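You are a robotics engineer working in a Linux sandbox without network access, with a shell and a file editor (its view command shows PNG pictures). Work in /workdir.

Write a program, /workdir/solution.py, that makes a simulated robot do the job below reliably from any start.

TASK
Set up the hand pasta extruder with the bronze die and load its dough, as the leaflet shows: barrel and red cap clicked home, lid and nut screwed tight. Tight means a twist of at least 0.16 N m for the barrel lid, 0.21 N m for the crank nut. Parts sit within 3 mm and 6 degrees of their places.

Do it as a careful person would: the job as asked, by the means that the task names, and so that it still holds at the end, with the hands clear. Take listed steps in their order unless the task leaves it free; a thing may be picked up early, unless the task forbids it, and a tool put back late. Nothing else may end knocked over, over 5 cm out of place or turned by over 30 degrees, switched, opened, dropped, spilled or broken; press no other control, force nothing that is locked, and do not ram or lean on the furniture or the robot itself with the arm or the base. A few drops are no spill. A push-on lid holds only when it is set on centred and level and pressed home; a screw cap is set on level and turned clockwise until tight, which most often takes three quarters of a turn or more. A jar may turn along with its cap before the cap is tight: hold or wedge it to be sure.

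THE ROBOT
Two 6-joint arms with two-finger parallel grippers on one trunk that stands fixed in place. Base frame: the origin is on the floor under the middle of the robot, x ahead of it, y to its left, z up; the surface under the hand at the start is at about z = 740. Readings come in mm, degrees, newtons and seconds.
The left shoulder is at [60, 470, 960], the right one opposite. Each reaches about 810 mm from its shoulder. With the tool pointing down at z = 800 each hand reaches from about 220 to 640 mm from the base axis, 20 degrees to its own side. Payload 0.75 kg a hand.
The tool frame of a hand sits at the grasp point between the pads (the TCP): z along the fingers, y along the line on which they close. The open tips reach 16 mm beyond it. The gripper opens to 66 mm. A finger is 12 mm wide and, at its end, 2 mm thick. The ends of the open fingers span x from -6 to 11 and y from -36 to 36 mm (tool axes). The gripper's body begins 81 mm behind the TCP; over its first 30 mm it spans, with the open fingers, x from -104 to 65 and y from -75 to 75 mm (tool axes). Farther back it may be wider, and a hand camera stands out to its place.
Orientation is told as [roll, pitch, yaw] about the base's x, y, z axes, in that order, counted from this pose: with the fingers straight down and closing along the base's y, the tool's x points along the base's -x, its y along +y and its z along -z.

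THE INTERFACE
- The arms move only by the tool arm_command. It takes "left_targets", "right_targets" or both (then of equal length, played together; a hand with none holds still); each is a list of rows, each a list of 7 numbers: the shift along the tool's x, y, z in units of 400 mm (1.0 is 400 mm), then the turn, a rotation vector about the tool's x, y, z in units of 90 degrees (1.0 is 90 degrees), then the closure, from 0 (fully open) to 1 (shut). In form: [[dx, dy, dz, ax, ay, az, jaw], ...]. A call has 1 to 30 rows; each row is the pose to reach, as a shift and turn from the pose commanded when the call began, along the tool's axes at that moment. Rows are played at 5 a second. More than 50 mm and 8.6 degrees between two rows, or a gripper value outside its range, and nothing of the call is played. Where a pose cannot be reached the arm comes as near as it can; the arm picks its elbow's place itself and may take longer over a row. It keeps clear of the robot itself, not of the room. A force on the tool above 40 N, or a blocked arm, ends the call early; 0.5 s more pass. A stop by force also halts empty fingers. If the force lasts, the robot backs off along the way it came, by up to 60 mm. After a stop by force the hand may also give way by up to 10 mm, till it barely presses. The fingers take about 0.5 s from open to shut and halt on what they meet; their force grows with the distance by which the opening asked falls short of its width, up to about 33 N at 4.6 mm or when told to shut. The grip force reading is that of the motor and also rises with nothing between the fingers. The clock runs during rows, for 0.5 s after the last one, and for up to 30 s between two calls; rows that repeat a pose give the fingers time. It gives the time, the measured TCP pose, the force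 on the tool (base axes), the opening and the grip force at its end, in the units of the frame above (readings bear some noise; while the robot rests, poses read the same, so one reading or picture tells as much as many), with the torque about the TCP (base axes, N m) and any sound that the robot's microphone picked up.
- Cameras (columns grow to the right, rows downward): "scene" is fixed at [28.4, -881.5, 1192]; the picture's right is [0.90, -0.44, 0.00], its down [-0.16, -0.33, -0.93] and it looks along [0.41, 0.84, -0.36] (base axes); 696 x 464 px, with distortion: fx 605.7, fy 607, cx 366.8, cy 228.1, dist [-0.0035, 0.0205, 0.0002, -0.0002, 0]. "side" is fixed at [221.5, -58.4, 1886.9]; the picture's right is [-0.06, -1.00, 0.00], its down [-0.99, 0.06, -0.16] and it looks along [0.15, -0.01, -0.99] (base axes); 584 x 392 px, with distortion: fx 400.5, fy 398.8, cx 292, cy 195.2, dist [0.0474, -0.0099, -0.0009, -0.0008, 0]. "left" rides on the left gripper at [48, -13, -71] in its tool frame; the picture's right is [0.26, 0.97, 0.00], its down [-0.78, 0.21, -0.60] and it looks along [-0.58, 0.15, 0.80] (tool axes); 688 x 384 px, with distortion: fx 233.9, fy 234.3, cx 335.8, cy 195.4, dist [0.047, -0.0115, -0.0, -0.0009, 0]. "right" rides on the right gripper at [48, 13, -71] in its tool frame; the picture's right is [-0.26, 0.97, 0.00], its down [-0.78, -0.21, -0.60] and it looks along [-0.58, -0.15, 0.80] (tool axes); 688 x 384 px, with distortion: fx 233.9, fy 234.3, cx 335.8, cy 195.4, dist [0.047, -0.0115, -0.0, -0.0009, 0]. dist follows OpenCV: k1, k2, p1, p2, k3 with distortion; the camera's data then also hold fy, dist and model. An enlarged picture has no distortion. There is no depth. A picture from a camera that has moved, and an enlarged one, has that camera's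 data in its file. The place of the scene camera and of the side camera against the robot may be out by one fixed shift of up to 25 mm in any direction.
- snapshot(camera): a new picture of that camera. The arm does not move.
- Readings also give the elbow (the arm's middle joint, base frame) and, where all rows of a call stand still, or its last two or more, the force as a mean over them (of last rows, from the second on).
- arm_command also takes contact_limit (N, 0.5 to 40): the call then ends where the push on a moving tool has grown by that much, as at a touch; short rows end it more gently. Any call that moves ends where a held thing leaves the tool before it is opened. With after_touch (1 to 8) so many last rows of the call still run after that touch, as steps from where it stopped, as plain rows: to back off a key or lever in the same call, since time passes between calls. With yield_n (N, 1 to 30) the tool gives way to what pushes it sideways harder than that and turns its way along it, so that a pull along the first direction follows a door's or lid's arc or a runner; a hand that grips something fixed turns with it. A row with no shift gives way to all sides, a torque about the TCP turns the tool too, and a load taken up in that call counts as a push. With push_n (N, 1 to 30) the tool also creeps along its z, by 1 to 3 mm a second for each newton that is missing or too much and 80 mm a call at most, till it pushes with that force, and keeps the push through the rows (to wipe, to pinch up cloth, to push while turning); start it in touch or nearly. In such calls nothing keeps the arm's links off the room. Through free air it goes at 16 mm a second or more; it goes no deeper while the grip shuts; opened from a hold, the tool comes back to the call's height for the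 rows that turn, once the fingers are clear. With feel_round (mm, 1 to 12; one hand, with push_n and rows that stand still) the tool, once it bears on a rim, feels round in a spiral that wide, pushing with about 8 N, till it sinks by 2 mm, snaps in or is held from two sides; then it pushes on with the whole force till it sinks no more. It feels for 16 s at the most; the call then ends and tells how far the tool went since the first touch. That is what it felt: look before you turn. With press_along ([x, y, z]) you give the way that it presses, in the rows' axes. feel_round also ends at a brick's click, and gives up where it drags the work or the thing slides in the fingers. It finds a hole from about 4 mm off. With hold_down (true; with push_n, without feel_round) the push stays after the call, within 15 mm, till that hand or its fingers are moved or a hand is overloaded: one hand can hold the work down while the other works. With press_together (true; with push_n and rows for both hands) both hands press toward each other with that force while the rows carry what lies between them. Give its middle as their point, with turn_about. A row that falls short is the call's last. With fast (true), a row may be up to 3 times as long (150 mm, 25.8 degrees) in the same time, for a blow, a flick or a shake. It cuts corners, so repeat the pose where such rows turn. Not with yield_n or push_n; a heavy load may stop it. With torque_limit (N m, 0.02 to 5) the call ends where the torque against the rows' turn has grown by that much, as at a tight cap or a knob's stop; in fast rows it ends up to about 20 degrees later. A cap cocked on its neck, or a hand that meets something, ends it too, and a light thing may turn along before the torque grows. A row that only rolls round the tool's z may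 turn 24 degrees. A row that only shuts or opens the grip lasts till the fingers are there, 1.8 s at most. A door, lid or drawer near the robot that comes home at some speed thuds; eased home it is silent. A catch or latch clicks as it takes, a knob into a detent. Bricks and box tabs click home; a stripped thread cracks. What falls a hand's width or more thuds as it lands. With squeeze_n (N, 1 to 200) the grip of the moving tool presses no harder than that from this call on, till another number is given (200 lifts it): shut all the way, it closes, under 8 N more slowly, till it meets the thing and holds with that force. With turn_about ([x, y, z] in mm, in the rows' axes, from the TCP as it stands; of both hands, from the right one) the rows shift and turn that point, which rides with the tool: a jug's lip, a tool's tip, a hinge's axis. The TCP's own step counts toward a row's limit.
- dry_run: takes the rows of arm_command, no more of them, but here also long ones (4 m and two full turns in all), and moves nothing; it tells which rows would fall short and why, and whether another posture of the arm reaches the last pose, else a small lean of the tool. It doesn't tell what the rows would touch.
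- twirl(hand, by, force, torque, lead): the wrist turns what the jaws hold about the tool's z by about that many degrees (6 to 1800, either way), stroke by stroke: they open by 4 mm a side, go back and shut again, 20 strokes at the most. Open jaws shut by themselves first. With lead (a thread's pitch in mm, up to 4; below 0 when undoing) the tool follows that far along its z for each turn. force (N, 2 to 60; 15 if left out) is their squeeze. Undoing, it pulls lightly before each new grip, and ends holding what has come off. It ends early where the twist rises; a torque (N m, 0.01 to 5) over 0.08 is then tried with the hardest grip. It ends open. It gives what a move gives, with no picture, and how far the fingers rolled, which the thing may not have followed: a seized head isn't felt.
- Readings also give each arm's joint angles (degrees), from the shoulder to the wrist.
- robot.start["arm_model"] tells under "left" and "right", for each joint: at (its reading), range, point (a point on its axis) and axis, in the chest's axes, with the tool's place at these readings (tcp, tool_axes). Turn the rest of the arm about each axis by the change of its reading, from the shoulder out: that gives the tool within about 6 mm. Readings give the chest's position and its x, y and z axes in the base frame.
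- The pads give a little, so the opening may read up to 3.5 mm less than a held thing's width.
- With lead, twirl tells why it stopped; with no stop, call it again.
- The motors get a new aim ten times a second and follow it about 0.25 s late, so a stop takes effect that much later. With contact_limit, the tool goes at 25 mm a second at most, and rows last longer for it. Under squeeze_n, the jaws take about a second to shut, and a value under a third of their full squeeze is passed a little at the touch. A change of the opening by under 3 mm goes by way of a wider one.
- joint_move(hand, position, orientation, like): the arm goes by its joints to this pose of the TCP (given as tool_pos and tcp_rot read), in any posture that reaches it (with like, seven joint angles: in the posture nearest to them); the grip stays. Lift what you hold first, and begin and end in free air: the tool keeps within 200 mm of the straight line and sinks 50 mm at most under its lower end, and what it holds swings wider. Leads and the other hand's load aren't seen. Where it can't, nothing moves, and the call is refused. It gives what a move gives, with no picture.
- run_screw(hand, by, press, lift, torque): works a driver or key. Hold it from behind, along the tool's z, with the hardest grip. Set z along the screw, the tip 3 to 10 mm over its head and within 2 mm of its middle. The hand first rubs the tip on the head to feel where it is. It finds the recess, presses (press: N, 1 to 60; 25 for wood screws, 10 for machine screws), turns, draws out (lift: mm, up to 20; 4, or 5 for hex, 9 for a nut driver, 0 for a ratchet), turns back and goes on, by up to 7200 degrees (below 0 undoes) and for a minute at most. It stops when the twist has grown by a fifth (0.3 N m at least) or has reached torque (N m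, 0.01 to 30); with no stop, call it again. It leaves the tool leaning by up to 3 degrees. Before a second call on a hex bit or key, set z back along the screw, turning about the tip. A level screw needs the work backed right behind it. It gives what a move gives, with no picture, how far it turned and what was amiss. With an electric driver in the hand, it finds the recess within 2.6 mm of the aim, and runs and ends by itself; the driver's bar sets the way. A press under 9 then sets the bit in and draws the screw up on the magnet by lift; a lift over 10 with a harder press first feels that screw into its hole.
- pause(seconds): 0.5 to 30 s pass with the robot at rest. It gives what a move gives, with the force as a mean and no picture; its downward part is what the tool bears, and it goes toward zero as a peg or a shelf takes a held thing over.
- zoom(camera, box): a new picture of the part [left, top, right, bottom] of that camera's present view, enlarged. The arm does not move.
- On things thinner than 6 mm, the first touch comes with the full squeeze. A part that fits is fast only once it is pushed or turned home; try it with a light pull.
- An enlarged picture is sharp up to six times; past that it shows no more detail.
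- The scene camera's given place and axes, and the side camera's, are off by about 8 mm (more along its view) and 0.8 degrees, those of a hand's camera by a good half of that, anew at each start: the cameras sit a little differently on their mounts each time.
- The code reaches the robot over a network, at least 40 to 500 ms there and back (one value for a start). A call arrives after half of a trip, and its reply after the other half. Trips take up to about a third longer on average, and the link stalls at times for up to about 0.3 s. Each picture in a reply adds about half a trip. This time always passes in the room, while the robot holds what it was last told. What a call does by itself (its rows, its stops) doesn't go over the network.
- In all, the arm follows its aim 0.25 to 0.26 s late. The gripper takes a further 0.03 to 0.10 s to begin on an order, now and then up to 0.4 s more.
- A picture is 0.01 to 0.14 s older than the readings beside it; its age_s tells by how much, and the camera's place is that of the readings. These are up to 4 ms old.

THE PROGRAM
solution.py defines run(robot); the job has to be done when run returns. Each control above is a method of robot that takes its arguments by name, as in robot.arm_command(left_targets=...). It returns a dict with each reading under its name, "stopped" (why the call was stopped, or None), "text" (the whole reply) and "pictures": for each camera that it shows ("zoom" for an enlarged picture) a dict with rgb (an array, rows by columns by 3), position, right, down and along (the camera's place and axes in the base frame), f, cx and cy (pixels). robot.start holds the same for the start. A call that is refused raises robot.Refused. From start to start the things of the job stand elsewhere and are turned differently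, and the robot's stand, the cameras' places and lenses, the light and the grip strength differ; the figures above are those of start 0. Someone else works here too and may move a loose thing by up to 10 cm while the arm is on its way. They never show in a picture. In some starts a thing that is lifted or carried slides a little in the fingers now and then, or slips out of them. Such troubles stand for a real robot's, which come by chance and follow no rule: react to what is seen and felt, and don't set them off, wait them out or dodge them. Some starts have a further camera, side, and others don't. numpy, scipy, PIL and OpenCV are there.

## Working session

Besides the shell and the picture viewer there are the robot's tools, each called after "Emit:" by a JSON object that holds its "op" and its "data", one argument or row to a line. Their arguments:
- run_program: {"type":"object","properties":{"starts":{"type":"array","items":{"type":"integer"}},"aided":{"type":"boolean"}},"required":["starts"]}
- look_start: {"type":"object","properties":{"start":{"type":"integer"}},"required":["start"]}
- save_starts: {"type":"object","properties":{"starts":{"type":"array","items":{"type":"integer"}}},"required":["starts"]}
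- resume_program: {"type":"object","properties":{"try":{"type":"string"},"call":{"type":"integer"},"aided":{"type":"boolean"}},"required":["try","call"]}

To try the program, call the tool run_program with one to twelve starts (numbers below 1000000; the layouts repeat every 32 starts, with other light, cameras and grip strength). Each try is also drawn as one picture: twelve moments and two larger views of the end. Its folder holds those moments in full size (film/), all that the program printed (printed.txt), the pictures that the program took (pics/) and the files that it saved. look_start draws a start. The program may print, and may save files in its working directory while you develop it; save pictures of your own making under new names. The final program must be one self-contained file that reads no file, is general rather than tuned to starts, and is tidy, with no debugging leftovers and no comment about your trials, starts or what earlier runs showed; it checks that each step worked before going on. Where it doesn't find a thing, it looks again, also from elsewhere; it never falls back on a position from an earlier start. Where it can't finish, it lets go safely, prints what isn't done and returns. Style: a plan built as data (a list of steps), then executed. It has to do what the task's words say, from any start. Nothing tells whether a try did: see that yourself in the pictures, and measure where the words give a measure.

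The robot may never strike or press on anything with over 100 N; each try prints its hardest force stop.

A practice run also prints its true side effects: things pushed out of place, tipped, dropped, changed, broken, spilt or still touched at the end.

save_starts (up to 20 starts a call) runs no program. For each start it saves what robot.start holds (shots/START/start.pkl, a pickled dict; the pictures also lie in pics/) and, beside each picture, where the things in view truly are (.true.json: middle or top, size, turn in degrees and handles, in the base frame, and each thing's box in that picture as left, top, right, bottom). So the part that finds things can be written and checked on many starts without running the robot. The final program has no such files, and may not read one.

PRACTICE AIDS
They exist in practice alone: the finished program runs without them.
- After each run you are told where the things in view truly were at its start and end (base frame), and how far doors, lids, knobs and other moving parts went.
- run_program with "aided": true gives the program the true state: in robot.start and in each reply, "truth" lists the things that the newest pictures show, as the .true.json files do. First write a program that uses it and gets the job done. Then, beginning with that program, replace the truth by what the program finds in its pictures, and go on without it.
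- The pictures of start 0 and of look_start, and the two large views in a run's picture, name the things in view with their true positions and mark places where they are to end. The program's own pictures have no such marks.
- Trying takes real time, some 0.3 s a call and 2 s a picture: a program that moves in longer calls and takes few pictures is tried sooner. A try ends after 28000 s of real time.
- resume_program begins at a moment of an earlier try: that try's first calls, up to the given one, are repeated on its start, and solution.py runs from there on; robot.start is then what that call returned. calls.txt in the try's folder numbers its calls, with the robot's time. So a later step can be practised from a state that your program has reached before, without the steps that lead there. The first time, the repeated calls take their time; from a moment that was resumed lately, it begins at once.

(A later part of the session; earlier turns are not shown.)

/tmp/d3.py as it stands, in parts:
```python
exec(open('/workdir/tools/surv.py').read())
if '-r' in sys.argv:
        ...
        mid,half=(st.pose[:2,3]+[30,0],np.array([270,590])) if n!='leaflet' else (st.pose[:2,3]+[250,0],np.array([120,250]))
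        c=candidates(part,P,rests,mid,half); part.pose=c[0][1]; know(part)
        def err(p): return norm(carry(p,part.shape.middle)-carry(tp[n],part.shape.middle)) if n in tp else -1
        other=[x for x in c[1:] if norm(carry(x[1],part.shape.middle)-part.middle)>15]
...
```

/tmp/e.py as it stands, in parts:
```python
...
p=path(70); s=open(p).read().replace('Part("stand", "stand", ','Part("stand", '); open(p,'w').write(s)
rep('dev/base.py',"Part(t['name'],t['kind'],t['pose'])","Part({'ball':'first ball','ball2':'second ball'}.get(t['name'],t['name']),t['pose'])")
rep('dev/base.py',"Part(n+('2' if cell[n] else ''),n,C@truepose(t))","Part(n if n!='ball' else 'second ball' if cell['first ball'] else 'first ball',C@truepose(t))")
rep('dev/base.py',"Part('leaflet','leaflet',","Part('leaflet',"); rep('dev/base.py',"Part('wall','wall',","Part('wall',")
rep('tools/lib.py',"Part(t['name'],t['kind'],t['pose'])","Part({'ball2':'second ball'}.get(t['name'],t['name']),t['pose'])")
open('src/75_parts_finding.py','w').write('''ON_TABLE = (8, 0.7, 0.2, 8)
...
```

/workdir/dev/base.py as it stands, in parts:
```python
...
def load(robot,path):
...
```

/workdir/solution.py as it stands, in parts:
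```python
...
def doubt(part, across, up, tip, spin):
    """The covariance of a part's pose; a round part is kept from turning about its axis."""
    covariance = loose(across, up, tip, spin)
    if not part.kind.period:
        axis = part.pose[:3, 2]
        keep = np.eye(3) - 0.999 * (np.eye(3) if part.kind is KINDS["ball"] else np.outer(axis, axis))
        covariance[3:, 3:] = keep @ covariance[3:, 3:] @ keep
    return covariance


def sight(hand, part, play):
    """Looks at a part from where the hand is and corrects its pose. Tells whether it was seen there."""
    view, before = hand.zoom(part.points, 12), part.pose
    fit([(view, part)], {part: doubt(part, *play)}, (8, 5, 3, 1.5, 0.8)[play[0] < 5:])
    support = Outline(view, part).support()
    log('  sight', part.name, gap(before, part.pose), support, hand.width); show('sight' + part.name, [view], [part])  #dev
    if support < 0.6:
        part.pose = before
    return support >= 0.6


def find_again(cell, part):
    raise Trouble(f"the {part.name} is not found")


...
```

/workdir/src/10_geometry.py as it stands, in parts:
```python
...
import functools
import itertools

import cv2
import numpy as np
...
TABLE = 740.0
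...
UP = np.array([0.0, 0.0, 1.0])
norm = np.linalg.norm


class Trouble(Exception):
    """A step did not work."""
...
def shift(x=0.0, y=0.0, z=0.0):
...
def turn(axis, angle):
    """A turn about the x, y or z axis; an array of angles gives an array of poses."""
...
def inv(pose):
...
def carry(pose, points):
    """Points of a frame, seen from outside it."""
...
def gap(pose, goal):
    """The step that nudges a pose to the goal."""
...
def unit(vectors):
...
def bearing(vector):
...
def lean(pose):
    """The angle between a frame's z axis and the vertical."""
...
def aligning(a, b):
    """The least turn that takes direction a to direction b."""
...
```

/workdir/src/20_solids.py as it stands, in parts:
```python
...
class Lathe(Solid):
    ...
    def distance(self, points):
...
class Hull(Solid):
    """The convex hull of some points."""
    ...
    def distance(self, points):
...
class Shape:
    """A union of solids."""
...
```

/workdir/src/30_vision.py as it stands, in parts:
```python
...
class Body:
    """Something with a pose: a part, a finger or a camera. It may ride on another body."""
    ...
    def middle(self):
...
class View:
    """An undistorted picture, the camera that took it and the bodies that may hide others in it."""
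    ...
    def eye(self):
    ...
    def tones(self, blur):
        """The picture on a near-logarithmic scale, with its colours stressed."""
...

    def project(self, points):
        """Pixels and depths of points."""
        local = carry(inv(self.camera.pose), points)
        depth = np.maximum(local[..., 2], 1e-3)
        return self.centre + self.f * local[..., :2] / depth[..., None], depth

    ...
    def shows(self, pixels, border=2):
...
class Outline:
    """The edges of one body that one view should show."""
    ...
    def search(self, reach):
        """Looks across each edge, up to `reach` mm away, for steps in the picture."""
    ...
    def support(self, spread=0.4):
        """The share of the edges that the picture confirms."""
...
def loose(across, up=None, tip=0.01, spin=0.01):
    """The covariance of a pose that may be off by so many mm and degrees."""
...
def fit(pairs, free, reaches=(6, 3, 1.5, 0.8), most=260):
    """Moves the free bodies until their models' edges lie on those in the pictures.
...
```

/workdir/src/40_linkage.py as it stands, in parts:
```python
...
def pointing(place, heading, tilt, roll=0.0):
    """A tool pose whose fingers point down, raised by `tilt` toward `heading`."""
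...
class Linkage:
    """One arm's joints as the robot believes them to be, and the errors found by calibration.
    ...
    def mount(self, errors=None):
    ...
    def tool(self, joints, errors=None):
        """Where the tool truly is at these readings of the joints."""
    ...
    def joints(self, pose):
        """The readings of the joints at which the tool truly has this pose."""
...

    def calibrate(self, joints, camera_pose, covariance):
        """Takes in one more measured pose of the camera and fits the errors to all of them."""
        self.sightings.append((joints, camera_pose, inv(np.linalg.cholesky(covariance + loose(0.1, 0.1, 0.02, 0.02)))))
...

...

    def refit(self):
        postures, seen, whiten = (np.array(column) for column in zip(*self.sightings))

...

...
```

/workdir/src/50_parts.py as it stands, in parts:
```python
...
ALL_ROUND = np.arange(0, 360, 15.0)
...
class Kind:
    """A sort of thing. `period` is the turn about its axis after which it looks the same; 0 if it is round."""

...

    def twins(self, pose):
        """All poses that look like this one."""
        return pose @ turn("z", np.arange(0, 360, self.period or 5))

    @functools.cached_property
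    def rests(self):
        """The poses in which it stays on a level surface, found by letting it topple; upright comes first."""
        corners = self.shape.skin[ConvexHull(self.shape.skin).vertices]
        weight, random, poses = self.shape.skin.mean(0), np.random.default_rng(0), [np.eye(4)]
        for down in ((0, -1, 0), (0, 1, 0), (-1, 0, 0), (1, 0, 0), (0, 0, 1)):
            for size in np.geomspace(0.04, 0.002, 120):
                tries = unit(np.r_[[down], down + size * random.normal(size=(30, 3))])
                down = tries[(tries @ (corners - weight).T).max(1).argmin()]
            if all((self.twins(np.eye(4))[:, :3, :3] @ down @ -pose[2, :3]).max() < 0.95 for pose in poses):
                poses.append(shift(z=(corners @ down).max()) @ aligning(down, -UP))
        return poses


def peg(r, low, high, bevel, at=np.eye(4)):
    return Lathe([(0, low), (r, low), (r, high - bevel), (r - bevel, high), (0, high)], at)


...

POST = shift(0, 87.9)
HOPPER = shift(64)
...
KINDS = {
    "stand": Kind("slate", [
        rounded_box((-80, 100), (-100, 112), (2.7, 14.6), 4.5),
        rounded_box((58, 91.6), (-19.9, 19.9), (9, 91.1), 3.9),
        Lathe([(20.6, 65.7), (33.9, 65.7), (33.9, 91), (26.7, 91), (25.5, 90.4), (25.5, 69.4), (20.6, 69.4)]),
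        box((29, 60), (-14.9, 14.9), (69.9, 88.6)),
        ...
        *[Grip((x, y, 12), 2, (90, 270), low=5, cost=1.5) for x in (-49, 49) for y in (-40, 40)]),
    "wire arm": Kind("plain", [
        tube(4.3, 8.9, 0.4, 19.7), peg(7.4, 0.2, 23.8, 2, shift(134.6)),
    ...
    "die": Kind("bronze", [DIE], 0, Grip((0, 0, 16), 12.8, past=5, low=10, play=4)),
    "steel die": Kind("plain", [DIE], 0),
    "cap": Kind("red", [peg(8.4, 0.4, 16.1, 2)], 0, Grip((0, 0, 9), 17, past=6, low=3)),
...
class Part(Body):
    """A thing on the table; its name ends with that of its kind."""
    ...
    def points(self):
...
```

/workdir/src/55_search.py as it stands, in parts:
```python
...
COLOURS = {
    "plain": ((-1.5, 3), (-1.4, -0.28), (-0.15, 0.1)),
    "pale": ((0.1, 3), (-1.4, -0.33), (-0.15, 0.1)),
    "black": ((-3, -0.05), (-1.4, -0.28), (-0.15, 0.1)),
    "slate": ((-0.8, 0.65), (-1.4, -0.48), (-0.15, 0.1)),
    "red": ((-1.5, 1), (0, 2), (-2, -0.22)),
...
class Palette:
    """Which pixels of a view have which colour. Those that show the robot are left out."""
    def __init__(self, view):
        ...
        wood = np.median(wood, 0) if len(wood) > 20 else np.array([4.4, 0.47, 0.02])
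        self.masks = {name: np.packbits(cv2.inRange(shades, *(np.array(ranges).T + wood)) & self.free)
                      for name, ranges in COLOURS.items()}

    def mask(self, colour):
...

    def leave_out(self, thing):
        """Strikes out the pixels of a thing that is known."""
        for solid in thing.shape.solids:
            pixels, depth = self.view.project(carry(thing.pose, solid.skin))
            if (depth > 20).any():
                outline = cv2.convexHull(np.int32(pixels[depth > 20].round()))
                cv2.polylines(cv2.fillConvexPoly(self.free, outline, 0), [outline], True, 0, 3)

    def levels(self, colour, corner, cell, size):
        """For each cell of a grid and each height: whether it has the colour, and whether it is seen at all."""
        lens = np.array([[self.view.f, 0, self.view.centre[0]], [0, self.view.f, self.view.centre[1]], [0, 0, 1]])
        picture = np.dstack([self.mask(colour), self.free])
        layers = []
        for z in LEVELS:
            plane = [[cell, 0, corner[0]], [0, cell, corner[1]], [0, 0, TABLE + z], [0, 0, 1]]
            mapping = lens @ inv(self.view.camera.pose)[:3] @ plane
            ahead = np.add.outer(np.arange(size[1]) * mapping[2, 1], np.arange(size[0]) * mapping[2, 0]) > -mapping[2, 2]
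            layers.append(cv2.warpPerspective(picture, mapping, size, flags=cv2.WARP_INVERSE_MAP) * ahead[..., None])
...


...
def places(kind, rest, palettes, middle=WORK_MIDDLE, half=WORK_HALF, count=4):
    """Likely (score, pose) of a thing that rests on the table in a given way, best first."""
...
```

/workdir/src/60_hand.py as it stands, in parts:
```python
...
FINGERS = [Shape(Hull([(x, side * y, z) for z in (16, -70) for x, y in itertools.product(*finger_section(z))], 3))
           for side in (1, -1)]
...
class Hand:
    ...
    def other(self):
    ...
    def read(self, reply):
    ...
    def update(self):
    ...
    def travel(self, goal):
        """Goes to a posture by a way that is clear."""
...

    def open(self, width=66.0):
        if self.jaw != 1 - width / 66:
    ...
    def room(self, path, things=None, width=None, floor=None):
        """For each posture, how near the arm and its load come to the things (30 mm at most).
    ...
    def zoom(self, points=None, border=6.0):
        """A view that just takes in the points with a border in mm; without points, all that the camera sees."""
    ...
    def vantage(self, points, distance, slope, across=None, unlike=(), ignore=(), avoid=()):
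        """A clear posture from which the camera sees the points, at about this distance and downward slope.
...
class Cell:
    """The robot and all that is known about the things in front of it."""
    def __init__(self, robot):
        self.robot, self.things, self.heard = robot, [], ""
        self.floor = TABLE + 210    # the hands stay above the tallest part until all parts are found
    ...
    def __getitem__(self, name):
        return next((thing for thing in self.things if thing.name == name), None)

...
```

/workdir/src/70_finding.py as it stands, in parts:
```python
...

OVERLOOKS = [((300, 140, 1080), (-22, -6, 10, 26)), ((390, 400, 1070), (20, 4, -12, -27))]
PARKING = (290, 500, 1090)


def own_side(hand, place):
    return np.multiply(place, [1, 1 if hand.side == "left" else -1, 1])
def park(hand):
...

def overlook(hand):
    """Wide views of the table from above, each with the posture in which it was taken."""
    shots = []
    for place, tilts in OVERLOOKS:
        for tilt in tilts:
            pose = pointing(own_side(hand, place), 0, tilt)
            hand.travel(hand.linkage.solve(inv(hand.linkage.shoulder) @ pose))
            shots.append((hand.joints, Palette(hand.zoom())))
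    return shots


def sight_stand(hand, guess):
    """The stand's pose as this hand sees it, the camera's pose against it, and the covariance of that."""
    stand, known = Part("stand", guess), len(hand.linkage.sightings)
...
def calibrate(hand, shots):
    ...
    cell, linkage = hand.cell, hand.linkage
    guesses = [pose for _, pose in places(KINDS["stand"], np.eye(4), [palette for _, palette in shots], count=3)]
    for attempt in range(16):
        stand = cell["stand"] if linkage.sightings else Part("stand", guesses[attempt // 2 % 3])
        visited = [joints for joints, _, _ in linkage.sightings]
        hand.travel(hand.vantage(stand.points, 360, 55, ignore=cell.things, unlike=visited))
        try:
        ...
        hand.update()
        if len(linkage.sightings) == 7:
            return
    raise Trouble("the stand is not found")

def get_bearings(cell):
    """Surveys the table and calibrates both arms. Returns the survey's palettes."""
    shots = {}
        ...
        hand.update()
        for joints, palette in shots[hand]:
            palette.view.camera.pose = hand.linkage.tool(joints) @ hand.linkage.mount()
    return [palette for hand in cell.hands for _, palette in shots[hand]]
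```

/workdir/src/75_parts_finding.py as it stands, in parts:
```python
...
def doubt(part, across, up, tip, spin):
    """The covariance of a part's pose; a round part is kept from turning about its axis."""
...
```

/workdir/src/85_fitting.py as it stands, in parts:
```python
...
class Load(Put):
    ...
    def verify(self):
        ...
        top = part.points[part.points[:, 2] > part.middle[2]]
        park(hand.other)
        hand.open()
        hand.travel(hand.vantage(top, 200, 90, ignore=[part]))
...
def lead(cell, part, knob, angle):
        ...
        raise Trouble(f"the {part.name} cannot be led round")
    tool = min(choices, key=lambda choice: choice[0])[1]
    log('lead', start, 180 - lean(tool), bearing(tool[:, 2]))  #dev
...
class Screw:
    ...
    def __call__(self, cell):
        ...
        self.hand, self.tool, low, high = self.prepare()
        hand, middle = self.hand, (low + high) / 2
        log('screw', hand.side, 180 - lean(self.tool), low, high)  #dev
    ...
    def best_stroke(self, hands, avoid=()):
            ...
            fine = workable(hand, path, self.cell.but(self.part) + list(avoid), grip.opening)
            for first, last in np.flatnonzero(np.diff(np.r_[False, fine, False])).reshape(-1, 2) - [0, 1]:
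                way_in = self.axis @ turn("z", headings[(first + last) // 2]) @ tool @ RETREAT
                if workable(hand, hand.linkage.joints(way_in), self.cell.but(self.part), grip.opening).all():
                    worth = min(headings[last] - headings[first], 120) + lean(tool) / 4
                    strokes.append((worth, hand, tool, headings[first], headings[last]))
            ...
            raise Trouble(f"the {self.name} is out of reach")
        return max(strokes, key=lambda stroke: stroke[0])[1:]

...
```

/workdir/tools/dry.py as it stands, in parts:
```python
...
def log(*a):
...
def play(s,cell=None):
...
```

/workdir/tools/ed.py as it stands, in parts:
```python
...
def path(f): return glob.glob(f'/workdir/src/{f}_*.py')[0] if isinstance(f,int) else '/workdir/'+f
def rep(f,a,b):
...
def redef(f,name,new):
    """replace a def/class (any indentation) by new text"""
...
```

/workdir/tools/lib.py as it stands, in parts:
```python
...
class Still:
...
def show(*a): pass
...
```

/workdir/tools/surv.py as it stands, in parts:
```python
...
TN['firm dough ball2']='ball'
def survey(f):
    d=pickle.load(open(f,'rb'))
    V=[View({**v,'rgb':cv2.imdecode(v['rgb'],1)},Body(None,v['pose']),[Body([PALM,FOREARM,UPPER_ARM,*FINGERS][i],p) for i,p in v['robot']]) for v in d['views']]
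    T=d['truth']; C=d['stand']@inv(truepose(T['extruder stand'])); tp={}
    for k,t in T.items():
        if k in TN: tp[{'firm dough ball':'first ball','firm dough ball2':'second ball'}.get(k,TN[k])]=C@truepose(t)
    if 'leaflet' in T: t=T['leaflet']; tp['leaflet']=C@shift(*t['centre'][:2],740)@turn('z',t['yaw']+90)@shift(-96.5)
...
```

View /workdir/view/a.png

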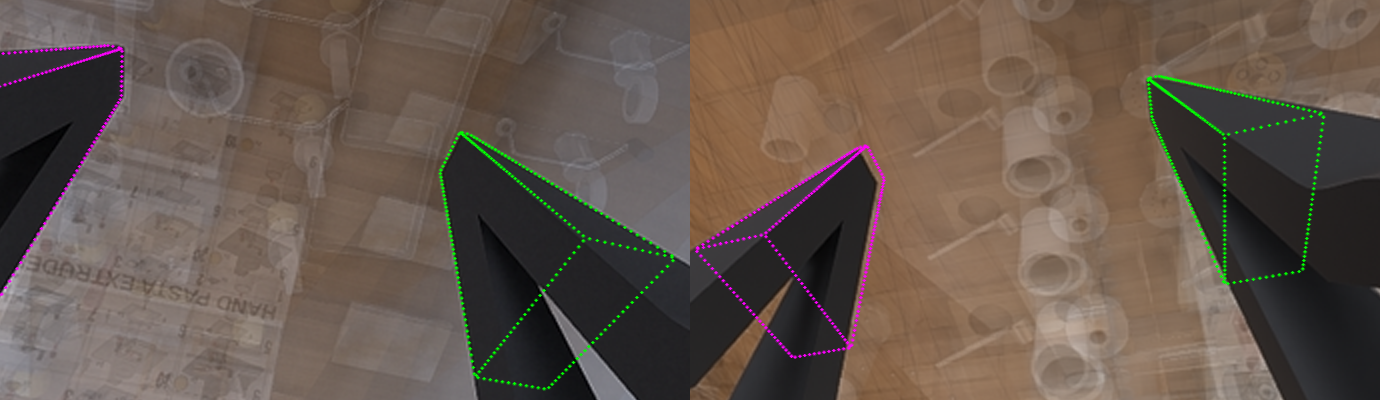

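```bash
cd /workdir && cat > /tmp/d7.py <<'E'
exec(open('/workdir/tools/lib.py').read())
np.set_printoptions(precision=1)
def shapes(p):
    x0,x1,y0,y1,z,a0,a1,b0,b1=p
    return [Shape(Hull([(x,side*y,z-56*t) for t in(0,.75) for x in(x0-a0*t,x1+a1*t) for y in(y0+b0*t,y1+b1*t)],1)) for side in(1,-1)]
F=[Body(sh,shift(y=y)) for sh,y in zip(shapes([-2.15,7.93,0.25,2.45,17.15,13.55,13.35,2.2,16.]),(33,-33))]
for s,k,l,rgb,f,c,w in pickle.load(open('/tmp/fing.pkl','rb')):
    L=Linkage.__new__(Linkage); vars(L).update(l); v=View(dict(rgb=rgb,f=f,cx=c[0],cy=c[1]),Body(None,L.mount())); r=[]
    for dz in(-4,0,4):
        v.camera.pose=shift(-dz/2,0,dz)@L.mount(); fit([(v,x) for x in F],{v.camera:loose(5,5,.3,.3)},(3,2,1,.6,.4)); r.append((np.mean([Outline(v,x).support(.2) for x in F]),gap(L.mount(),v.camera.pose)))
    st=pickle.load(open(f'/workdir/runs/041_start{s}/survey.pkl','rb'))['stand'][:3,3]+[0,0,30]; S0=L.sightings; chi=[]
    E=np.arange(-20,21,2)
    for e in E:
        L.sightings=[(q,shift(*(p[:3,3]-st)*e/1000)@p,w) for q,p,w in S0]; L.refit()
        chi.append(sum(norm(w@gap(L.tool(q)@L.mount(),p))**2 for q,p,w in L.sightings)+((L.errors/L.doubt)**2).sum())
    b=max(r,key=lambda x:x[0]); print(s,k,round(f,1),round(b[0],2),b[1],'chi0',round(chi[10]),'best',E[np.argmin(chi)],round(min(chi)))
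E
export OMP_NUM_THREADS=1 OPENBLAS_NUM_THREADS=1; python3 /tmp/d7.py | sed 's/  */ /g; s/array//g'
```

```text
1 0 239.1 0.64 [-0.3 0.7 -0.8 0.4 0. -0.2] chi0 18 best 2 17
1 1 239.1 0.65 [-0.1 -1.7 -1.7 -0.9 0.5 -0.2] chi0 12 best -2 12
4 0 239.1 0.58 [-0.3 0.5 2.4 0.3 0.2 0.3] chi0 112 best -8 104
4 1 239.1 0.63 [ 0.8 -0.8 -1.7 -0.6 0.3 -0.2] chi0 35 best -2 35
6 0 239.1 0.64 [ 0.4 0.6 -2.5 0.6 0.1 0.1] chi0 38 best 12 33
6 1 239.1 0.63 [-0. -1.3 1.2 -0.8 -0.3 0.3] chi0 9 best 2 9
7 0 239.1 0.64 [ 0.2 1.3 -0.7 0.4 0.3 0.4] chi0 15 best 2 14
7 1 239.1 0.62 [ 0.6 -1.6 -0.2 -0.7 -0.1 -0.1] chi0 27 best 2 27
8 0 239.1 0.64 [ 0.1 0.5 -2.3 0.3 0.2 0.1] chi0 7 best 0 7
8 1 239.1 0.63 [-0.2 -0.5 0.7 -0.3 0.1 -0.4] chi0 15 best 4 13
10 0 239.1 0.64 [ 0.6 0.2 -2.2 0.4 0. -0. ] chi0 17 best -2 17
10 1 239.1 0.6 [-0.4 -1.9 1.2 -0.7 0.1 -0.1] chi0 23 best -4 22
11 0 239.1 0.66 [ 0.7 1.8 -0.7 0.6 -0.2 0.2] chi0 24 best -2 24
11 1 239.1 0.65 [-1.1 -1. 3.8 -0.8 0.3 0.1] chi0 51 best -2 50
12 0 239.1 0.56 [ 0.5 1. -0.9 0.8 -0.1 -0.2] chi0 13 best 0 13
12 1 239.1 0.64 [ 0.2 -1.2 -0.1 -0.6 -0.2 -0.2] chi0 13 best -2 13
13 0 239.1 0.61 [ 0.4 0.5 -1.1 0.4 -0.2 0.2] chi0 39 best -6 32
13 1 239.1 0.65 [-0.6 -1. -1.1 -0.8 0.3 0.2] chi0 17 best 6 16
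18 0 239.1 0.65 [ 0.1 0.6 -1. 0.6 -0. -0. ] chi0 14 best 6 11
18 1 239.1 0.63 [ 0.3 -1.7 -0.1 -0.9 -0. -0.1] chi0 18 best 0 18
```

```bash
cd /workdir && cat > /tmp/d7.py <<'E'
exec(open('/workdir/tools/lib.py').read())
from scipy.optimize import least_squares
np.set_printoptions(precision=2)
def shapes(p):
    x0,x1,y0,y1,z,a0,a1,b0,b1=p
    return [Body(Shape(Hull([(x,side*y,z-30*t) for t in(0,1) for x in(x0-a0*t,x1+a1*t) for y in(y0+b0*t,y1+b1*t)],1)),shift(y=33*side)) for side in(1,-1)]
p=np.array([-2.15,7.93,0.25,2.45,17.15,7.26,7.15,1.2,8.6]); D=[]
for s,k,l,rgb,f,c,w in pickle.load(open('/tmp/fing.pkl','rb')):
    L=Linkage.__new__(Linkage); vars(L).update(l); D.append((s,k,L,View(dict(rgb=rgb,f=f,cx=c[0],cy=c[1]),Body(None,L.mount()))))
def score(p,sp):
    F=shapes(p); tot=0
    for s,k,L,v in D:
        for f in F:
            o=Outline(v,f); o.search(2); off=o.found-(o.pixels*o.normal).sum(1)[:,None]; tot+=(o.strength*np.exp(-.5*(off/sp)**2)).max(1)[o.rows[:,0,2]>p[4]-29.9].mean()
    return tot/40
r=np.random.default_rng(0)
for it in range(7):
    F=shapes(p); G=[]
    for s,k,L,v in D:
        R=[]
        for dz in(-4,0,4):
            v.camera.pose=shift(-dz/2,0,dz)@L.mount(); fit([(v,x) for x in F],{v.camera:loose(5,5)},(3,2,1,.6,.4)); R.append((np.mean([Outline(v,x).support(.2) for x in F]),v.camera.pose))
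        b=max(R,key=lambda x:x[0]); v.camera.pose=b[1]; G.append(np.r_[gap(L.mount(),b[1])[:3],b[0]])
    G=np.array(G); m=np.median(G[:,:3]*np.array([[1,1-2*k,1] for s,k,L,v in D]),0); print(p,m,G.std(0),G[:,3].mean())
    if it==6: break
    for s,k,L,v in D: v.camera.pose=shift(*-m*[1,1-2*k,1])@v.camera.pose
    p[[0,1]]-=m[0]; p[4]-=m[2]; best=score(p,1)
    for j in range(70):
        q=p+r.normal(size=9)*(r.random(9)<.3)*[.2,.2,.3,.3,.2,.3,.3,.6,.6]; sc=score(q,1)
        if sc>best: best,p=sc,q
print(G.round(1).tolist())
E
export OMP_NUM_THREADS=1 OPENBLAS_NUM_THREADS=1; time python3 /tmp/d7.py | sed 's/  */ /g; s/array//g; s/, /,/g'
```

```text
[-2.15 7.93 0.25 2.45 17.15 7.26 7.15 1.2 8.6 ] [ 0.03 0.06 -0.19] [0.37 0.37 1.42 0.04] 0.6163230210542678
[-2.18 7.9 0.25 2.45 17.34 6.96 7.15 1.2 8.96] [0.09 0.13 0.02] [0.38 0.38 1.39 0.04] 0.6231661833822727
[-2.16 7.82 0.25 2.5 17.24 6.96 7.15 1.2 9.31] [ 0.07 0.11 -0.22] [0.39 0.38 1.39 0.04] 0.6272762924432754
[-2.12 7.74 0.25 2.5 17.47 6.99 7.02 1.2 9.91] [0.04 0.1 0.23] [0.4 0.39 1.53 0.03] 0.624709528684616
[-2.08 7.71 0.25 2.18 17.35 7.44 7.08 1.2 9.98] [-0.05 0.09 0.08] [0.38 0.39 1.5 0.03] 0.6277266576886177
[-1.9 7.76 0.25 2.18 17.27 7.61 7.08 1.2 9.98] [0.01 0.11 0.08] [0.38 0.38 1.52 0.04] 0.6269575223326683
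[-2.11 7.75 0.37 2.16 17.19 7.74 7.08 1.26 10.2 ] [ 0.12 0.07 -0.44] [0.38 0.37 1.47 0.04] 0.6207637548446655
[[-0.2,0.6,-1.1,0.6],[0.1,-0.2,-0.2,0.6],[0.0,-0.2,1.7,0.6],[1.1,0.1,-1.4,0.6],[0.3,-0.4,-1.7,0.6],[-0.4,-0.7,1.5,0.5],[0.2,0.1,0.4,0.6],[0.4,-0.4,-0.1,0.6],[0.1,-0.0,-1.4,0.6],[-0.1,0.4,0.9,0.6],[0.5,-0.3,-1.6,0.6],[-0.5,-0.9,1.7,0.6],[0.4,0.6,-1.3,0.6],[-0.6,0.1,4.2,0.6],[0.3,0.2,-0.7,0.5],[-0.2,-0.0,-0.1,0.6],[0.1,-0.4,-1.4,0.6],[-0.1,-0.2,-1.0,0.6],[0.1,-0.1,-1.1,0.6],[0.1,-0.3,0.2,0.6]]
real	0m41.581s
user	0m41.390s
sys	0m0.168s
```

```bash
cd /workdir && python3 - <<'E'
exec(open('tools/ed.py').read())
rep(30,'''    def project(self, points):
        """Pixels and depths''','''    @functools.cached_property
    def grain(self):
        """For each of eight directions and each pixel: how much more of an edge faces that way than round about."""
        dx, dy = (cv2.Sobel(self.tones(0.8), -1, k, 1 - k) / 8 for k in (1, 0))
        xx, xy, yy = (dx * dx).sum(2), (dx * dy).sum(2), (dy * dy).sum(2)
        layers = []
        for twice in np.radians(np.arange(0, 360, 45), dtype=np.float32):
            facing = ((xx - yy) * np.cos(twice) + 2 * xy * np.sin(twice)) / (xx + yy + 0.06 ** 2)
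            facing = cv2.dilate(np.maximum(facing, 0) ** 2, None)
            layers.append(np.int8(100 * facing - 70 * cv2.blur(facing, (21, 21))))
        return np.array(layers)

    def project(self, points):
        """Pixels and depths''')
rep(40,'''    def refit(self):''','''    def remount(self, place):
        """Takes in a direct measure of the camera's place on the hand."""
        self.drawn_mount[:3, 3], self.errors[6:9], self.doubt[6:9] = place, 0, (0.5, 0.5, 0.7)
        self.refit()

    def refit(self):''')
rep(70,'shots.append((hand.joints, Palette(hand.zoom())))','shots.append((hand.joints, hand.zoom()))')
rep(70,'[palette for _, palette in shots], count=3)]','[Palette(view) for _, view in shots], count=3)]')
rep(70,'''        if len(linkage.sightings) == 7:
            return
''','''        if len(linkage.sightings) == 8:
            return linkage.remount(sight_fingers(hand, [view for _, view in shots]))
''')
rep(70,'for attempt in range(16):','for attempt in range(18):')
rep(70,'hand.vantage(stand.points, 360, 55,','hand.vantage(stand.points, 360 - 12 * len(visited), 55,')
rep(70,'''def calibrate(''','''def sight_fingers(hand, views):
    """The camera's place on the hand, told by the open fingertips in the mean of some wide views."""
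    view, fits = views[0], []
    picture = dict(rgb=np.mean([view.rgb for view in views], 0), f=view.f, cx=view.centre[0], cy=view.centre[1])
    for offset in (-4, 0, 4):
        view = View(picture, Body(None, shift(-offset / 2, 0, offset) @ hand.linkage.mount()))
        fit([(view, tip) for tip in OPEN_TIPS], {view.camera: loose(5)}, (3, 2, 1, 0.6, 0.4))
        fits.append((sum(Outline(view, tip).support(0.2) for tip in OPEN_TIPS), *view.eye))
    return max(fits)[1:]


def calibrate(''')
rep(70,'''PARKING = (290, 500, 1090)
''','''PARKING = (290, 500, 1090)
TIP = [*itertools.product((-2.1, 7.8), (33.3, 35.3), [17.3]), *itertools.product((-9.5, 14.9), (34.5, 45.2), [-12.7])]
OPEN_TIPS = [Body(Shape(Hull(np.multiply(TIP, [1, side, 1]), 1)), np.eye(4)) for side in (1, -1)]
''')
rep(70,'''        for joints, palette in shots[hand]:
            palette.view.camera.pose = hand.linkage.tool(joints) @ hand.linkage.mount()
    return [palette for hand in cell.hands for _, palette in shots[hand]]''','''        for joints, view in shots[hand]:
            tool = hand.linkage.tool(joints)
            view.camera.pose = tool @ hand.camera.local
            view.screens[:2] = [Body(finger.shape, tool @ finger.local) for finger in hand.fingers]
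    return [view for hand in cell.hands for _, view in shots[hand]]''')
rep(70,"Returns the survey's palettes","Returns the survey's views")
redef(75,'candidates','''
def sweep(ghost, views, poses, half=45):
    """Slides a part's model over the table from each of the poses, and leaves it where most edges agree with it."""
    steps = np.array(list(itertools.product(*[np.arange(-half, half + 1, 3.0)] * 2, [0])))
    best = (-np.inf, None)
    for pose in poses:
        ghost.pose, total, count = pose, np.zeros(len(steps)), 0.6
        for view in views:
            line = Outline(view, ghost, 90)
            if len(line.rows) > 3:
                line.project()
                pixels = np.clip(view.project(line.points + steps[:, None])[0] + 0.5, 0, view.size - 1).astype(int)
                facing = np.int32(bearing(line.across) / 22.5 + 8.5) % 8
                total += line.share * view.grain[facing, pixels[..., 1], pixels[..., 0]].mean(1)
                count += line.share
        best = max(best, (total.max() / count / 100, shift(*steps[total.argmax()]) @ pose), key=first)
    ghost.pose = best[1]
    return best[0]


def candidates(part, palettes, rests, middle, half):
    """Poses at which the part may be, each fitted to the best views of it, as (worth, pose); best first."""
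    guesses = [guess for rest in rests for guess in places(part.kind, rest, palettes, middle, half, 3)]
    found = []
    for score, pose in sorted(guesses, key=first, reverse=True):
        if score < 0.5 * max(guesses, key=first)[0]:
            break
        ghost = Part(part.name, pose)
        views = sorted((palette.view for palette in palettes),
                       key=lambda view: -Outline(view, ghost, 30).share / norm(view.eye - ghost.middle))[:6]
        yaws = np.arange(0, (360 if lean(pose) > 1 else part.kind.period) or 1, 9)
        centre = shift(*ghost.middle)
        edges = sweep(ghost, views[::2], centre @ turn("z", yaws) @ inv(centre) @ pose)
        fit([(view, ghost) for view in views], {ghost: doubt(ghost, 5, 4, 0.3 + 4 * (lean(pose) > 1), 6)}, (7, 5, 3), 120)
        lines = [Outline(view, ghost) for view in views]
        support = np.average([line.support() for line in lines], weights=[line.share + 0.01 for line in lines])
        found.append((edges + score / 4, ghost.pose, score, edges))
    return sorted(found, key=first, reverse=True)
''')
rep(10,'''norm = np.linalg.norm
''','''norm = np.linalg.norm
first = operator.itemgetter(0)
''')
rep(10,'import itertools\n','import itertools\nimport operator\n')
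s=open('src/80_handling.py').read().replace('key=lambda choice: choice[0]','key=first'); open('src/80_handling.py','w').write(s)
s=open('src/85_fitting.py').read().replace('key=lambda choice: choice[0]','key=first').replace('key=lambda stroke: stroke[0]','key=first')
s=s.replace('for first, last in np.flat','for low, high in np.flat').replace('(first + last)','(low + high)').replace('headings[last]','headings[high]').replace('headings[first]','headings[low]'); open('src/85_fitting.py','w').write(s)
rep('tools/surv.py',"    T=d['truth']","""    st=pickle.load(open(sorted(glob.glob(os.path.dirname(f)+'/ck/*.pkl'),key=lambda x:(len(x),x))[0],'rb'))
    for k,v in enumerate(V):
        L=Linkage.__new__(Linkage); vars(L).update(st['hands'][k//8][1]); v.screens[:2]=[Body(sh,v.camera.pose@inv(L.mount())@shift(y=y)) for sh,y in zip(FINGERS,(33,-33))]
    T=d['truth']""")
s=open('/tmp/d3.py').read()
s=s.replace("def err(p): return norm(carry(p,part.shape.middle)-carry(tp[n],part.shape.middle)) if n in tp else -1","def err(p): return min([norm(carry(p,part.shape.middle)-carry(tp[m],part.shape.middle)) for m in tp if m==n or m[-4:]==n[-4:]=='ball'] or [-1])").replace(">4 else",">6 else").replace("-.25","-.1")
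open('/tmp/d3.py','w').write(s)
E
export OMP_NUM_THREADS=1 OPENBLAS_NUM_THREADS=1; (python3 /tmp/d3.py 1 4 6 7 8 > /tmp/a.txt 2>&1 & python3 /tmp/d3.py 10 11 12 13 18 > /tmp/b.txt 2>&1; wait); cat /tmp/a.txt /tmp/b.txt | sed 's/array//g; s/  */ /g'
```

```text
L1 58s: leafle .54/.42, pan .58/.47, block .51/.45, barrel .63/.45, board .72/.53, die .80/.42, first .66/.62, second .48/.52, cap .60/.52, auger .57/.28, pusher .71/.48, lid .59/.52, funnel .65/.52, crank .51/.30 (.52/.22), wire a .45/.49, steel .85/.44, nut .58/.56
L4 59s: leafle .43/.36 (.43/.26), pan .56/.39, block .39/.46, barrel .29/.43, board .68/.50, die .82/.45, first .68/.61 e6!! (.53/.59), second .53/.59, cap .77/.52, auger .64/.32, pusher .65/.41, lid .63/.50, funnel .54/.50, crank .56/.37 e9!!, wire a .39/.46 e7!!, steel .86/.46, nut .50/.55
L6 61s: leafle .62/.43, pan .55/.46, block .44/.47, barrel .62/.42, board .72/.54, die .83/.41, first .62/.64 (.61/.62), second .61/.62, cap .72/.51, auger .57/.19 e340!! (.50/.16), pusher .70/.45, lid .67/.48, funnel .38/.55, crank .62/.39, wire a .50/.43, steel .44/.40, nut .59/.52
L7 53s: leafle .54/.40, pan .54/.43, block .48/.37, barrel .32/.22 e74!! (.46/.14), board .62/.53, die .85/.41, first .63/.62, second .11/.54, cap .76/.55, auger .58/.29, pusher .70/.44, lid .68/.47, funnel .52/.55, crank .51/.32 (.51/.27), wire a .49/.47, steel .88/.47, nut .57/.50
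L8 58s: leafle .61/.41, pan .56/.47, block .41/.38, barrel .32/.42, board .64/.50, die .63/.38, first .66/.63 (.62/.60), second .62/.60, cap .76/.52, auger .44/.30, pusher .61/.42, lid .58/.45, funnel .38/.57, crank .58/.33, wire a .50/.46, steel .91/.47, nut .60/.54
L10 65s: leafle .46/.42, pan .55/.44, block .31/.30, barrel .31/.39, board .69/.54, die .81/.36, first .61/.64 (.73/.60), second .73/.60, cap .76/.55, auger .55/.24, pusher .59/.40, lid .67/.43, funnel .50/.53, crank .47/.32 (.61/.29), wire a .50/.45, steel .86/.40, nut .55/.52
L11 51s: leafle .47/.39, pan .56/.44, block .35/.47, barrel .33/.48, board .65/.46, die .74/.34, first .68/.63, second .42/.55, cap .60/.51, auger .56/.30 e6!!, pusher .61/.41, lid .56/.41 e9!! (.52/.33), funnel .66/.51, crank .43/.31 e426!! (.51/.28), wire a .45/.40, steel .72/.37, nut .56/.55 e9!!
L12 64s: leafle .65/.43, pan .45/.47, block .32/.38, barrel .34/.31 e45!! (.45/.24), board .64/.43, die .69/.40, first .58/.58, second .14/.54 (.24/.48), cap .80/.55, auger .64/.28 (.51/.23), pusher .59/.39, lid .73/.52, funnel .49/.52, crank .54/.39, wire a .52/.40, steel .88/.47, nut .55/.55
L13 58s: leafle .43/.16 e108!! (.42/.14), pan .57/.42, block .45/.42, barrel .32/.16 e475!! (.39/.13), board .28/.38 e311!!, die .80/.39, first .68/.67 (.68/.65), second .68/.65, cap .76/.51, auger .34/.25 e658!! (.38/.21), pusher .43/.22 e695!! (.49/.18), lid .43/.24 e321!! (.42/.22), funnel .72/.51, crank .61/.34 (.48/.27), wire a .52/.36, steel .23/.20 e442!! (.33/.18), nut .58/.49
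L18 62s: leafle .58/.39, pan .66/.45, block .52/.41, barrel .52/.39 (.51/.30), board .72/.52, die .85/.38, first .69/.62 (.57/.60), second .57/.60, cap .69/.48, auger .64/.33, pusher .62/.41, lid .51/.45, funnel .49/.52, crank .52/.33 (.59/.24), wire a .54/.44, steel .90/.47, nut .58/.46
```

```bash
cd /workdir && cat > src/75_parts_finding.py <<'E'
# ---------------------------------------------------------------- finding the parts

LOOSE = ["pan", "die", "first ball", "second ball", "cap", "board", "block", "steel die", "wire arm", "funnel", "nut",
         "pusher", "barrel", "lid", "crank", "auger"]
SEEN = 0.6    # the share of a model's edges that a close look has to confirm


def doubt(part, across, up, tip, spin):
    """The covariance of a part's pose; a round part is kept from turning about its axis."""
    covariance = loose(across, up, tip, spin)
    if not part.kind.period:
        axis = part.pose[:3, 2]
        keep = np.eye(3) - 0.999 * (np.eye(3) if part.kind is KINDS["ball"] else np.outer(axis, axis))
        covariance[3:, 3:] = keep @ covariance[3:, 3:] @ keep
    return covariance


def at_rest(part):
    """How far off the known pose of a part may be that lies somewhere."""
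    return 8, 2, 0.3 if lean(part.pose) < 2 and part.pose[2, 3] < TABLE + 4 else 4, 8


def match(view, part, play, poses):
    """Fits a part to a view from each of the poses and keeps the best fit. Tells whether the view confirms it."""
    before, fits = part.pose, []
    for pose in poses:
        part.pose = pose
        fit([(view, part)], {part: doubt(part, *play)}, (8, 5, 3, 1.5, 0.8)[play[0] < 5:])
        line = Outline(view, part)
        fits.append((line.support() * min(1, 4 * line.share), part.pose))
    support, pose = max(fits, key=first)
    part.pose = pose; log('  sight', part.name, gap(before, part.pose), support, len(poses)); show('sight' + part.name, [view], [part])  #dev
    part.pose = pose if support >= SEEN else before
    return support >= SEEN


def sight(hand, part, play):
    """Looks at a part from where the hand is and corrects its pose. Tells whether it was seen there."""
    return match(hand.zoom(part.points, 12), part, play, [part.pose])


def look_at(cell, points, distance, slope, **wishes):
    """Takes an empty hand, if possible the one on that side, to where it sees the points."""
    hand = max(cell.hands, key=lambda hand: (not hand.held, own_side(hand, points.mean(0))[1]))
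    if not hand.other.held:
        park(hand.other)
    hand.travel(hand.vantage(points, distance, slope, **wishes))
    hand.open()
    return hand


def sweep(ghost, views, poses, half):
    """Slides a model over the table from each of the poses. Returns the (score, pose) that most edges agree with."""
    steps = np.array(list(itertools.product(*[np.arange(-half, half + 1, 3.0)] * 2, [0])))
    best = (-np.inf, None)
    for pose in poses:
        ghost.pose, total, count = pose, np.zeros(len(steps)), 0.6
        for view in views:
            line = Outline(view, ghost, 90)
            if len(line.rows) > 3:
                line.project()
                pixels = np.clip(view.project(line.points + steps[:, None])[0] + 0.5, 0, view.size - 1).astype(int)
                facing = np.int32(bearing(line.across) / 22.5 + 8.5) % 8
                total += line.share * view.grain[facing, pixels[..., 1], pixels[..., 0]].mean(1)
                count += line.share
        best = max(best, (total.max() / count / 100, shift(*steps[total.argmax()]) @ pose), key=first)
    return best


class Search:
    """The search for loose things in some wide views of a stretch of the table."""

    def __init__(self, cell, views, middle=None, half=(280, 600)):
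        self.cell, self.views, self.palettes = cell, views, [Palette(view) for view in views]
        self.middle, self.half = carry(cell["stand"].pose, (30, 0, 0)) if middle is None else middle, np.array(half)
        for thing in cell.things:
            self.know(thing)

    def know(self, thing):
        for palette in self.palettes:
            palette.leave_out(thing)
        for things in [self.cell.things] + [view.screens for view in self.views]:
            if thing not in things:
                things.append(thing)

    def views_of(self, ghost):
        return sorted(self.views, key=lambda view: -Outline(view, ghost, 30).share / norm(view.eye - ghost.middle))[:6]

    def refine(self, ghost, tip):
        fit([(view, ghost) for view in self.views_of(ghost)], {ghost: doubt(ghost, 5, 3, tip, 6)}, (7, 5, 3), 120)

    def find_leaflet(self):
        leaflet = Part("leaflet", self.cell["stand"].pose @ shift(210))
        leaflet.pose = sweep(leaflet, self.views_of(leaflet)[::2], leaflet.pose @ turn("z", range(-10, 11, 2)), 150)[1]
        self.refine(leaflet, 0.1)
        self.know(leaflet)

    def spots(self, kind, rests, count):
        """Places that have the colour of a thing, the likeliest first."""
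        found = [choice for rest in rests for choice in places(kind, rest, self.palettes, self.middle, self.half, count)]
        spots = []
        for _, pose in sorted(found, key=first, reverse=True):
            spot = np.r_[carry(pose, kind.shape.middle)[:2], TABLE]
            if all(norm(spot - other) > 35 for other in spots):
                spots.append(spot)
        return spots[:count]

    def guesses(self, part, rests, spots, half, step=9):
        """Poses near the spots that agree with the views' edges: sure ones at once, the best of the others at last."""
        ghost, unsure = Part(part.name, part.pose), []
        poses = np.array([turn("z", yaw) @ shift(*-carry(rest, part.shape.middle)[:2]) @ rest for rest in rests
                          for yaw in range(0, 360 if part.kind.period or 1 < lean(rest) < 179 else 1, step)])
        for spot in spots:
            ghost.pose = shift(*spot) @ poses[0]
            score, pose = sweep(ghost, self.views_of(ghost)[::2], shift(*spot) @ poses, half)
            log('  guess', part.name, spot, score, carry(pose, part.shape.middle), lean(pose))  #dev
            if score > 0.3:
                yield pose
            elif score > 0.12:
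                unsure.append((score, pose))
        yield from (pose for _, pose in sorted(unsure, key=first, reverse=True)[:3])

    def find(self, part, poses):
        """Has a close look at each pose until the part is seen there. Tells whether it was."""
        for pose in poses:
            ghost = Part(part.name, pose)
            self.refine(ghost, 0.3 if lean(pose) < 1 else 8)
            others = [thing for thing in self.cell.things if thing.name not in ("block", "wall")]
            inside = np.any([thing.shape.distance(carry(inv(thing.pose), ghost.points)) < 2 for thing in others], 0)
            hits, seen = sum(palette.count(part.kind.colour, ghost.points) for palette in self.palettes)
            log('  check', part.name, inside.mean(), hits / max(seen, 1))  #dev
            if inside.mean() < 0.55 and hits >= 0.2 * seen:
                if sight(look_at(self.cell, ghost.points, 260, 55), ghost, at_rest(ghost)):
                    part.pose = ghost.pose
                    self.know(part)
                    return True
        return False

    def quickly(self, part):
        rests = part.kind.rests[:3 if part.name in ("barrel", "crank") else 1]
        return self.find(part, self.guesses(part, rests, self.spots(part.kind, rests, 3), 45))

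    def thoroughly(self, part, spots=()):
        rests = part.kind.rests
        return self.find(part, self.guesses(part, rests, self.spots(part.kind, rests, 5 - len(spots)) + list(spots), 66))

    def as_leaning(self, part):
        rolls = range(0, part.kind.period or 1, 30)
        rests = [part.kind.lowered(turn("x", tip) @ turn("z", roll)) for tip in (15, 35, 55, 72) for roll in rolls]
        return self.find(part, self.guesses(part, rests, self.spots(part.kind, part.kind.rests, 3), 54, 15))


def survey(cell):
    """Calibrates the arms and finds all that is on the table."""
    search = Search(cell, get_bearings(cell))
    cell.things.append(Part("wall", cell["stand"].pose @ shift(0, 690)))
    search.find_leaflet()
    cell.missing = [Part(name, cell["stand"].pose) for name in LOOSE]
    for look in (search.quickly, search.thoroughly, search.as_leaning):
        cell.missing = [part for part in cell.missing if not look(part) and part.kind.grips]
    for part in list(cell.missing):
        find_again(cell, part)
    cell.floor = TABLE


def find_again(cell, part):
    """Looks for a part round where it was last known, and then from more places all over the table."""
    if part in cell.things:
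        cell.things.remove(part)
        cell.missing.append(part)
    last, views = np.r_[part.middle[:2], TABLE], []
    for hand in cell.hands:
        hand.rise()
    cell.floor = TABLE + 2 * part.shape.radius
    try:
        area, postures = last + carry(turn("z", ALL_ROUND), [(40, 0, 5), (110, 0, 5)]).reshape(-1, 3), []
        for _ in range(5):
            hand = look_at(cell, area, 320, 65, unlike=postures)
            postures.append(hand.joints)
            views.append(hand.zoom())
        near = Search(cell, views, last, 170)
        on_stand = [last + RAILS * UP] if norm(last - cell["stand"].middle) < 190 else []
        if not near.thoroughly(part, [last] + on_stand):
            far = Search(cell, views + [view for hand in cell.hands for _, view in overlook(hand)])
            if not (far.thoroughly(part) or near.as_leaning(part)):
                raise Trouble(f"the {part.name} is not found")
        cell.missing.remove(part)
    finally:
        cell.floor = TABLE
E
python3 - <<'E'
exec(open('tools/ed.py').read())
redef(50,'rests','''
    def rests(self):
        """The poses in which it stays on a level surface, found by letting it topple; upright comes first."""
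        corners = self.shape.skin[ConvexHull(self.shape.skin).vertices] - self.shape.skin.mean(0)
        random, poses = np.random.default_rng(0), [np.eye(4)]
        for down in ((0, -1, 0), (0, 1, 0), (-1, 0, 0), (1, 0, 0), (0, 0, 1))[0 if self.period else 3:]:
            for size in np.geomspace(0.04, 0.002, 300):
                tries = unit(np.r_[[down], down + size * random.normal(size=(30, 3))])
                down = tries[(tries @ corners.T).max(1).argmin()]
            if all(-down @ pose[2, :3] < 0.95 for pose in poses):
                poses.append(self.lowered(aligning(down, -UP)))
        return poses

    def lowered(self, pose):
        return shift(z=-carry(pose, self.shape.skin)[:, 2].min()) @ pose
''')
rep(50,'after which it looks the same; 0','after which it fits the same; 0')
rep(50,'All poses that look like this one','All poses that fit like this one')
rep(50,'''
}

''','''
}
KINDS["ball"].rests = [np.eye(4)]

''')
rep(50,'POST = shift','RAILS = 14.6    # the height at which the pan slides in\nPOST = shift')
rep(55,'''        self.masks = {name: np.packbits(cv2.inRange(shades, *(np.array(ranges).T + wood)) & self.free)
                      for name, ranges in COLOURS.items()}
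''','''        self.masks = {name: cv2.inRange(shades, *(np.array(ranges).T + wood)) & self.free
                      for name, ranges in COLOURS.items()}
''')
redef(55,'mask','')
redef(55,'leave_out','''
    def leave_out(self, thing):
        """Strikes out the pixels of a thing that is known, but for vivid colours that it does not have."""
        kept = () if thing.name == "leaflet" else {"red", "yellow", "bronze"} - {thing.kind.colour}
        for solid in thing.shape.solids:
            pixels, depth = self.view.project(carry(thing.pose, solid.skin))
            if (depth > 20).any():
                outline = cv2.convexHull(np.int32(pixels[depth > 20].round()))
                for mask in [self.free] + [mask for colour, mask in self.masks.items() if colour not in kept]:
                    cv2.polylines(cv2.fillConvexPoly(mask, outline, 0), [outline], True, 0, 3)

    def count(self, colour, points):
        """How many of the points have the colour, and how many are seen at all."""
        pixels = self.view.project(points)[0]
        where = tuple(np.int32(pixels[self.view.shows(pixels)] + 0.5).T[::-1])
        return np.count_nonzero([self.masks[colour][where], (self.masks[colour] | self.free)[where]], axis=1)
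''')
rep(55,'np.dstack([self.mask(colour), self.free])','np.dstack([self.masks[colour], self.masks[colour] | self.free])')
rep(70,'''OVERLOOKS = [((300, 140, 1080), (-22, -6, 10, 26)), ((390, 400, 1070), (20, 4, -12, -27))]''',
'''OVERLOOKS = [((330, 430, 1070), (-20, 0, 22)), ((500, 310, 1060), (24, 4, -14)), ((300, 140, 1080), (-18, 4, 26))]''')
redef(70,'overlook','''
def overlook(hand):
    """Wide views of the table from above, each with the posture in which it was taken."""
    park(hand.other)
    hand.open()
    shots = []
    for place, tilts in OVERLOOKS:
        postures = hand.linkage.joints(pointing(own_side(hand, place), 0, tilts))
        for posture in postures[hand.room(postures) > 20]:
            hand.travel(posture)
            shots.append((hand.joints, hand.zoom()))
    return shots
''')
rep(70,'''        park(hand.other)
        shots[hand]''','''        shots[hand]''')
rep(60,'''    def open(self''','''    def rise(self):
        """Lifts a hand that is near the table."""
        lift = min(TABLE + 200 - self.tool.pose[2, 3], 160) / 8
        posture = self.joints + np.array([0, -1, 0.1, 0, 0.6, 0]) * lift
        if lift > 3 and self.room([posture])[0] > 15:
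            self.travel(posture)

    def open(self''')
rep(60,'self.robot, self.things, self.heard = robot, [], ""','self.robot, self.things, self.missing, self.heard = robot, [], [], ""')
rep(60,'for thing in self.things if thing.name == name)','for thing in self.things + self.missing if thing.name == name)')
E
cat > /tmp/d3.py <<'E'
exec(open('/workdir/tools/surv.py').read().replace('def survey','def loadsurvey'))
for s in [a for a in sys.argv[1:] if a.isdigit()]:
    V,tp,d=loadsurvey(sorted(glob.glob(f'/workdir/runs/*_start{s}/survey.pkl'))[-1]); t0=time.process_time(); out=[]
    cell=Cell(Still(int(s)%32)); cell.things.append(Part('stand',d['stand'])); get_bearings=lambda c:V; look_at=lambda *a,**k:None
    def err(p): return min([norm(p.middle-carry(tp[m],p.shape.middle))+abs(lean(p.pose)-lean(tp[m]))/2 for m in tp if m==p.name or m[-4:]==p.name[-4:]=='ball'] or [-1])
    def sight(h,p,play):
        e=err(p)
        if e>6: out.append(f'{p.name} e{e:.0f}')
        return e<12
    def find_again(c,p): out.append('MISSING '+p.name)
    survey(cell)
    print(f'L{s} {time.process_time()-t0:.0f}s: leaflet e{err(cell["leaflet"]):.0f}',', '.join(out),[n for n in LOOSE if not cell[n]],flush=True)
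E
export OMP_NUM_THREADS=1 OPENBLAS_NUM_THREADS=1; (python3 /tmp/d3.py 1 4 6 7 8 10 > /tmp/a.txt 2>&1 & python3 /tmp/d3.py 11 12 18 13 > /tmp/b.txt 2>&1; wait); cat /tmp/a.txt /tmp/b.txt | sed 's/array//g; s/  */ /g'
```

```text
L1 28s: leaflet e3 crank e6 []
L4 59s: leaflet e1 pan e7, first ball e6, wire arm e8, crank e17, crank e644, crank e17, crank e644, crank e11 []
L6 77s: leaflet e3 funnel e577 []
L7 90s: leaflet e4 crank e13, crank e432, crank e352, crank e13, crank e12, crank e13, crank e429, crank e1028, crank e11 []
L8 166s: leaflet e-1 crank e13, crank e39, crank e13, crank e12, crank e13, crank e881, crank e439, crank e43, crank e12 []
L10 152s: leaflet e2 nut e6, crank e13, crank e551, crank e230, crank e13, crank e498, crank e587 []
L11 133s: leaflet e4 nut e9, barrel e7, lid e9, crank e320, crank e476, crank e983, crank e495, crank e22, crank e949, crank e968, crank e430, crank e985, crank e959, MISSING crank []
L12 34s: leaflet e4 funnel e624 []
L18 154s: leaflet e5 crank e13, crank e246, crank e13, crank e14, crank e14, crank e14, crank e60, crank e661, MISSING crank []
L13 188s: leaflet e4 barrel e38, barrel e186, barrel e75, crank e9, barrel e36, barrel e86, barrel e677 []
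```

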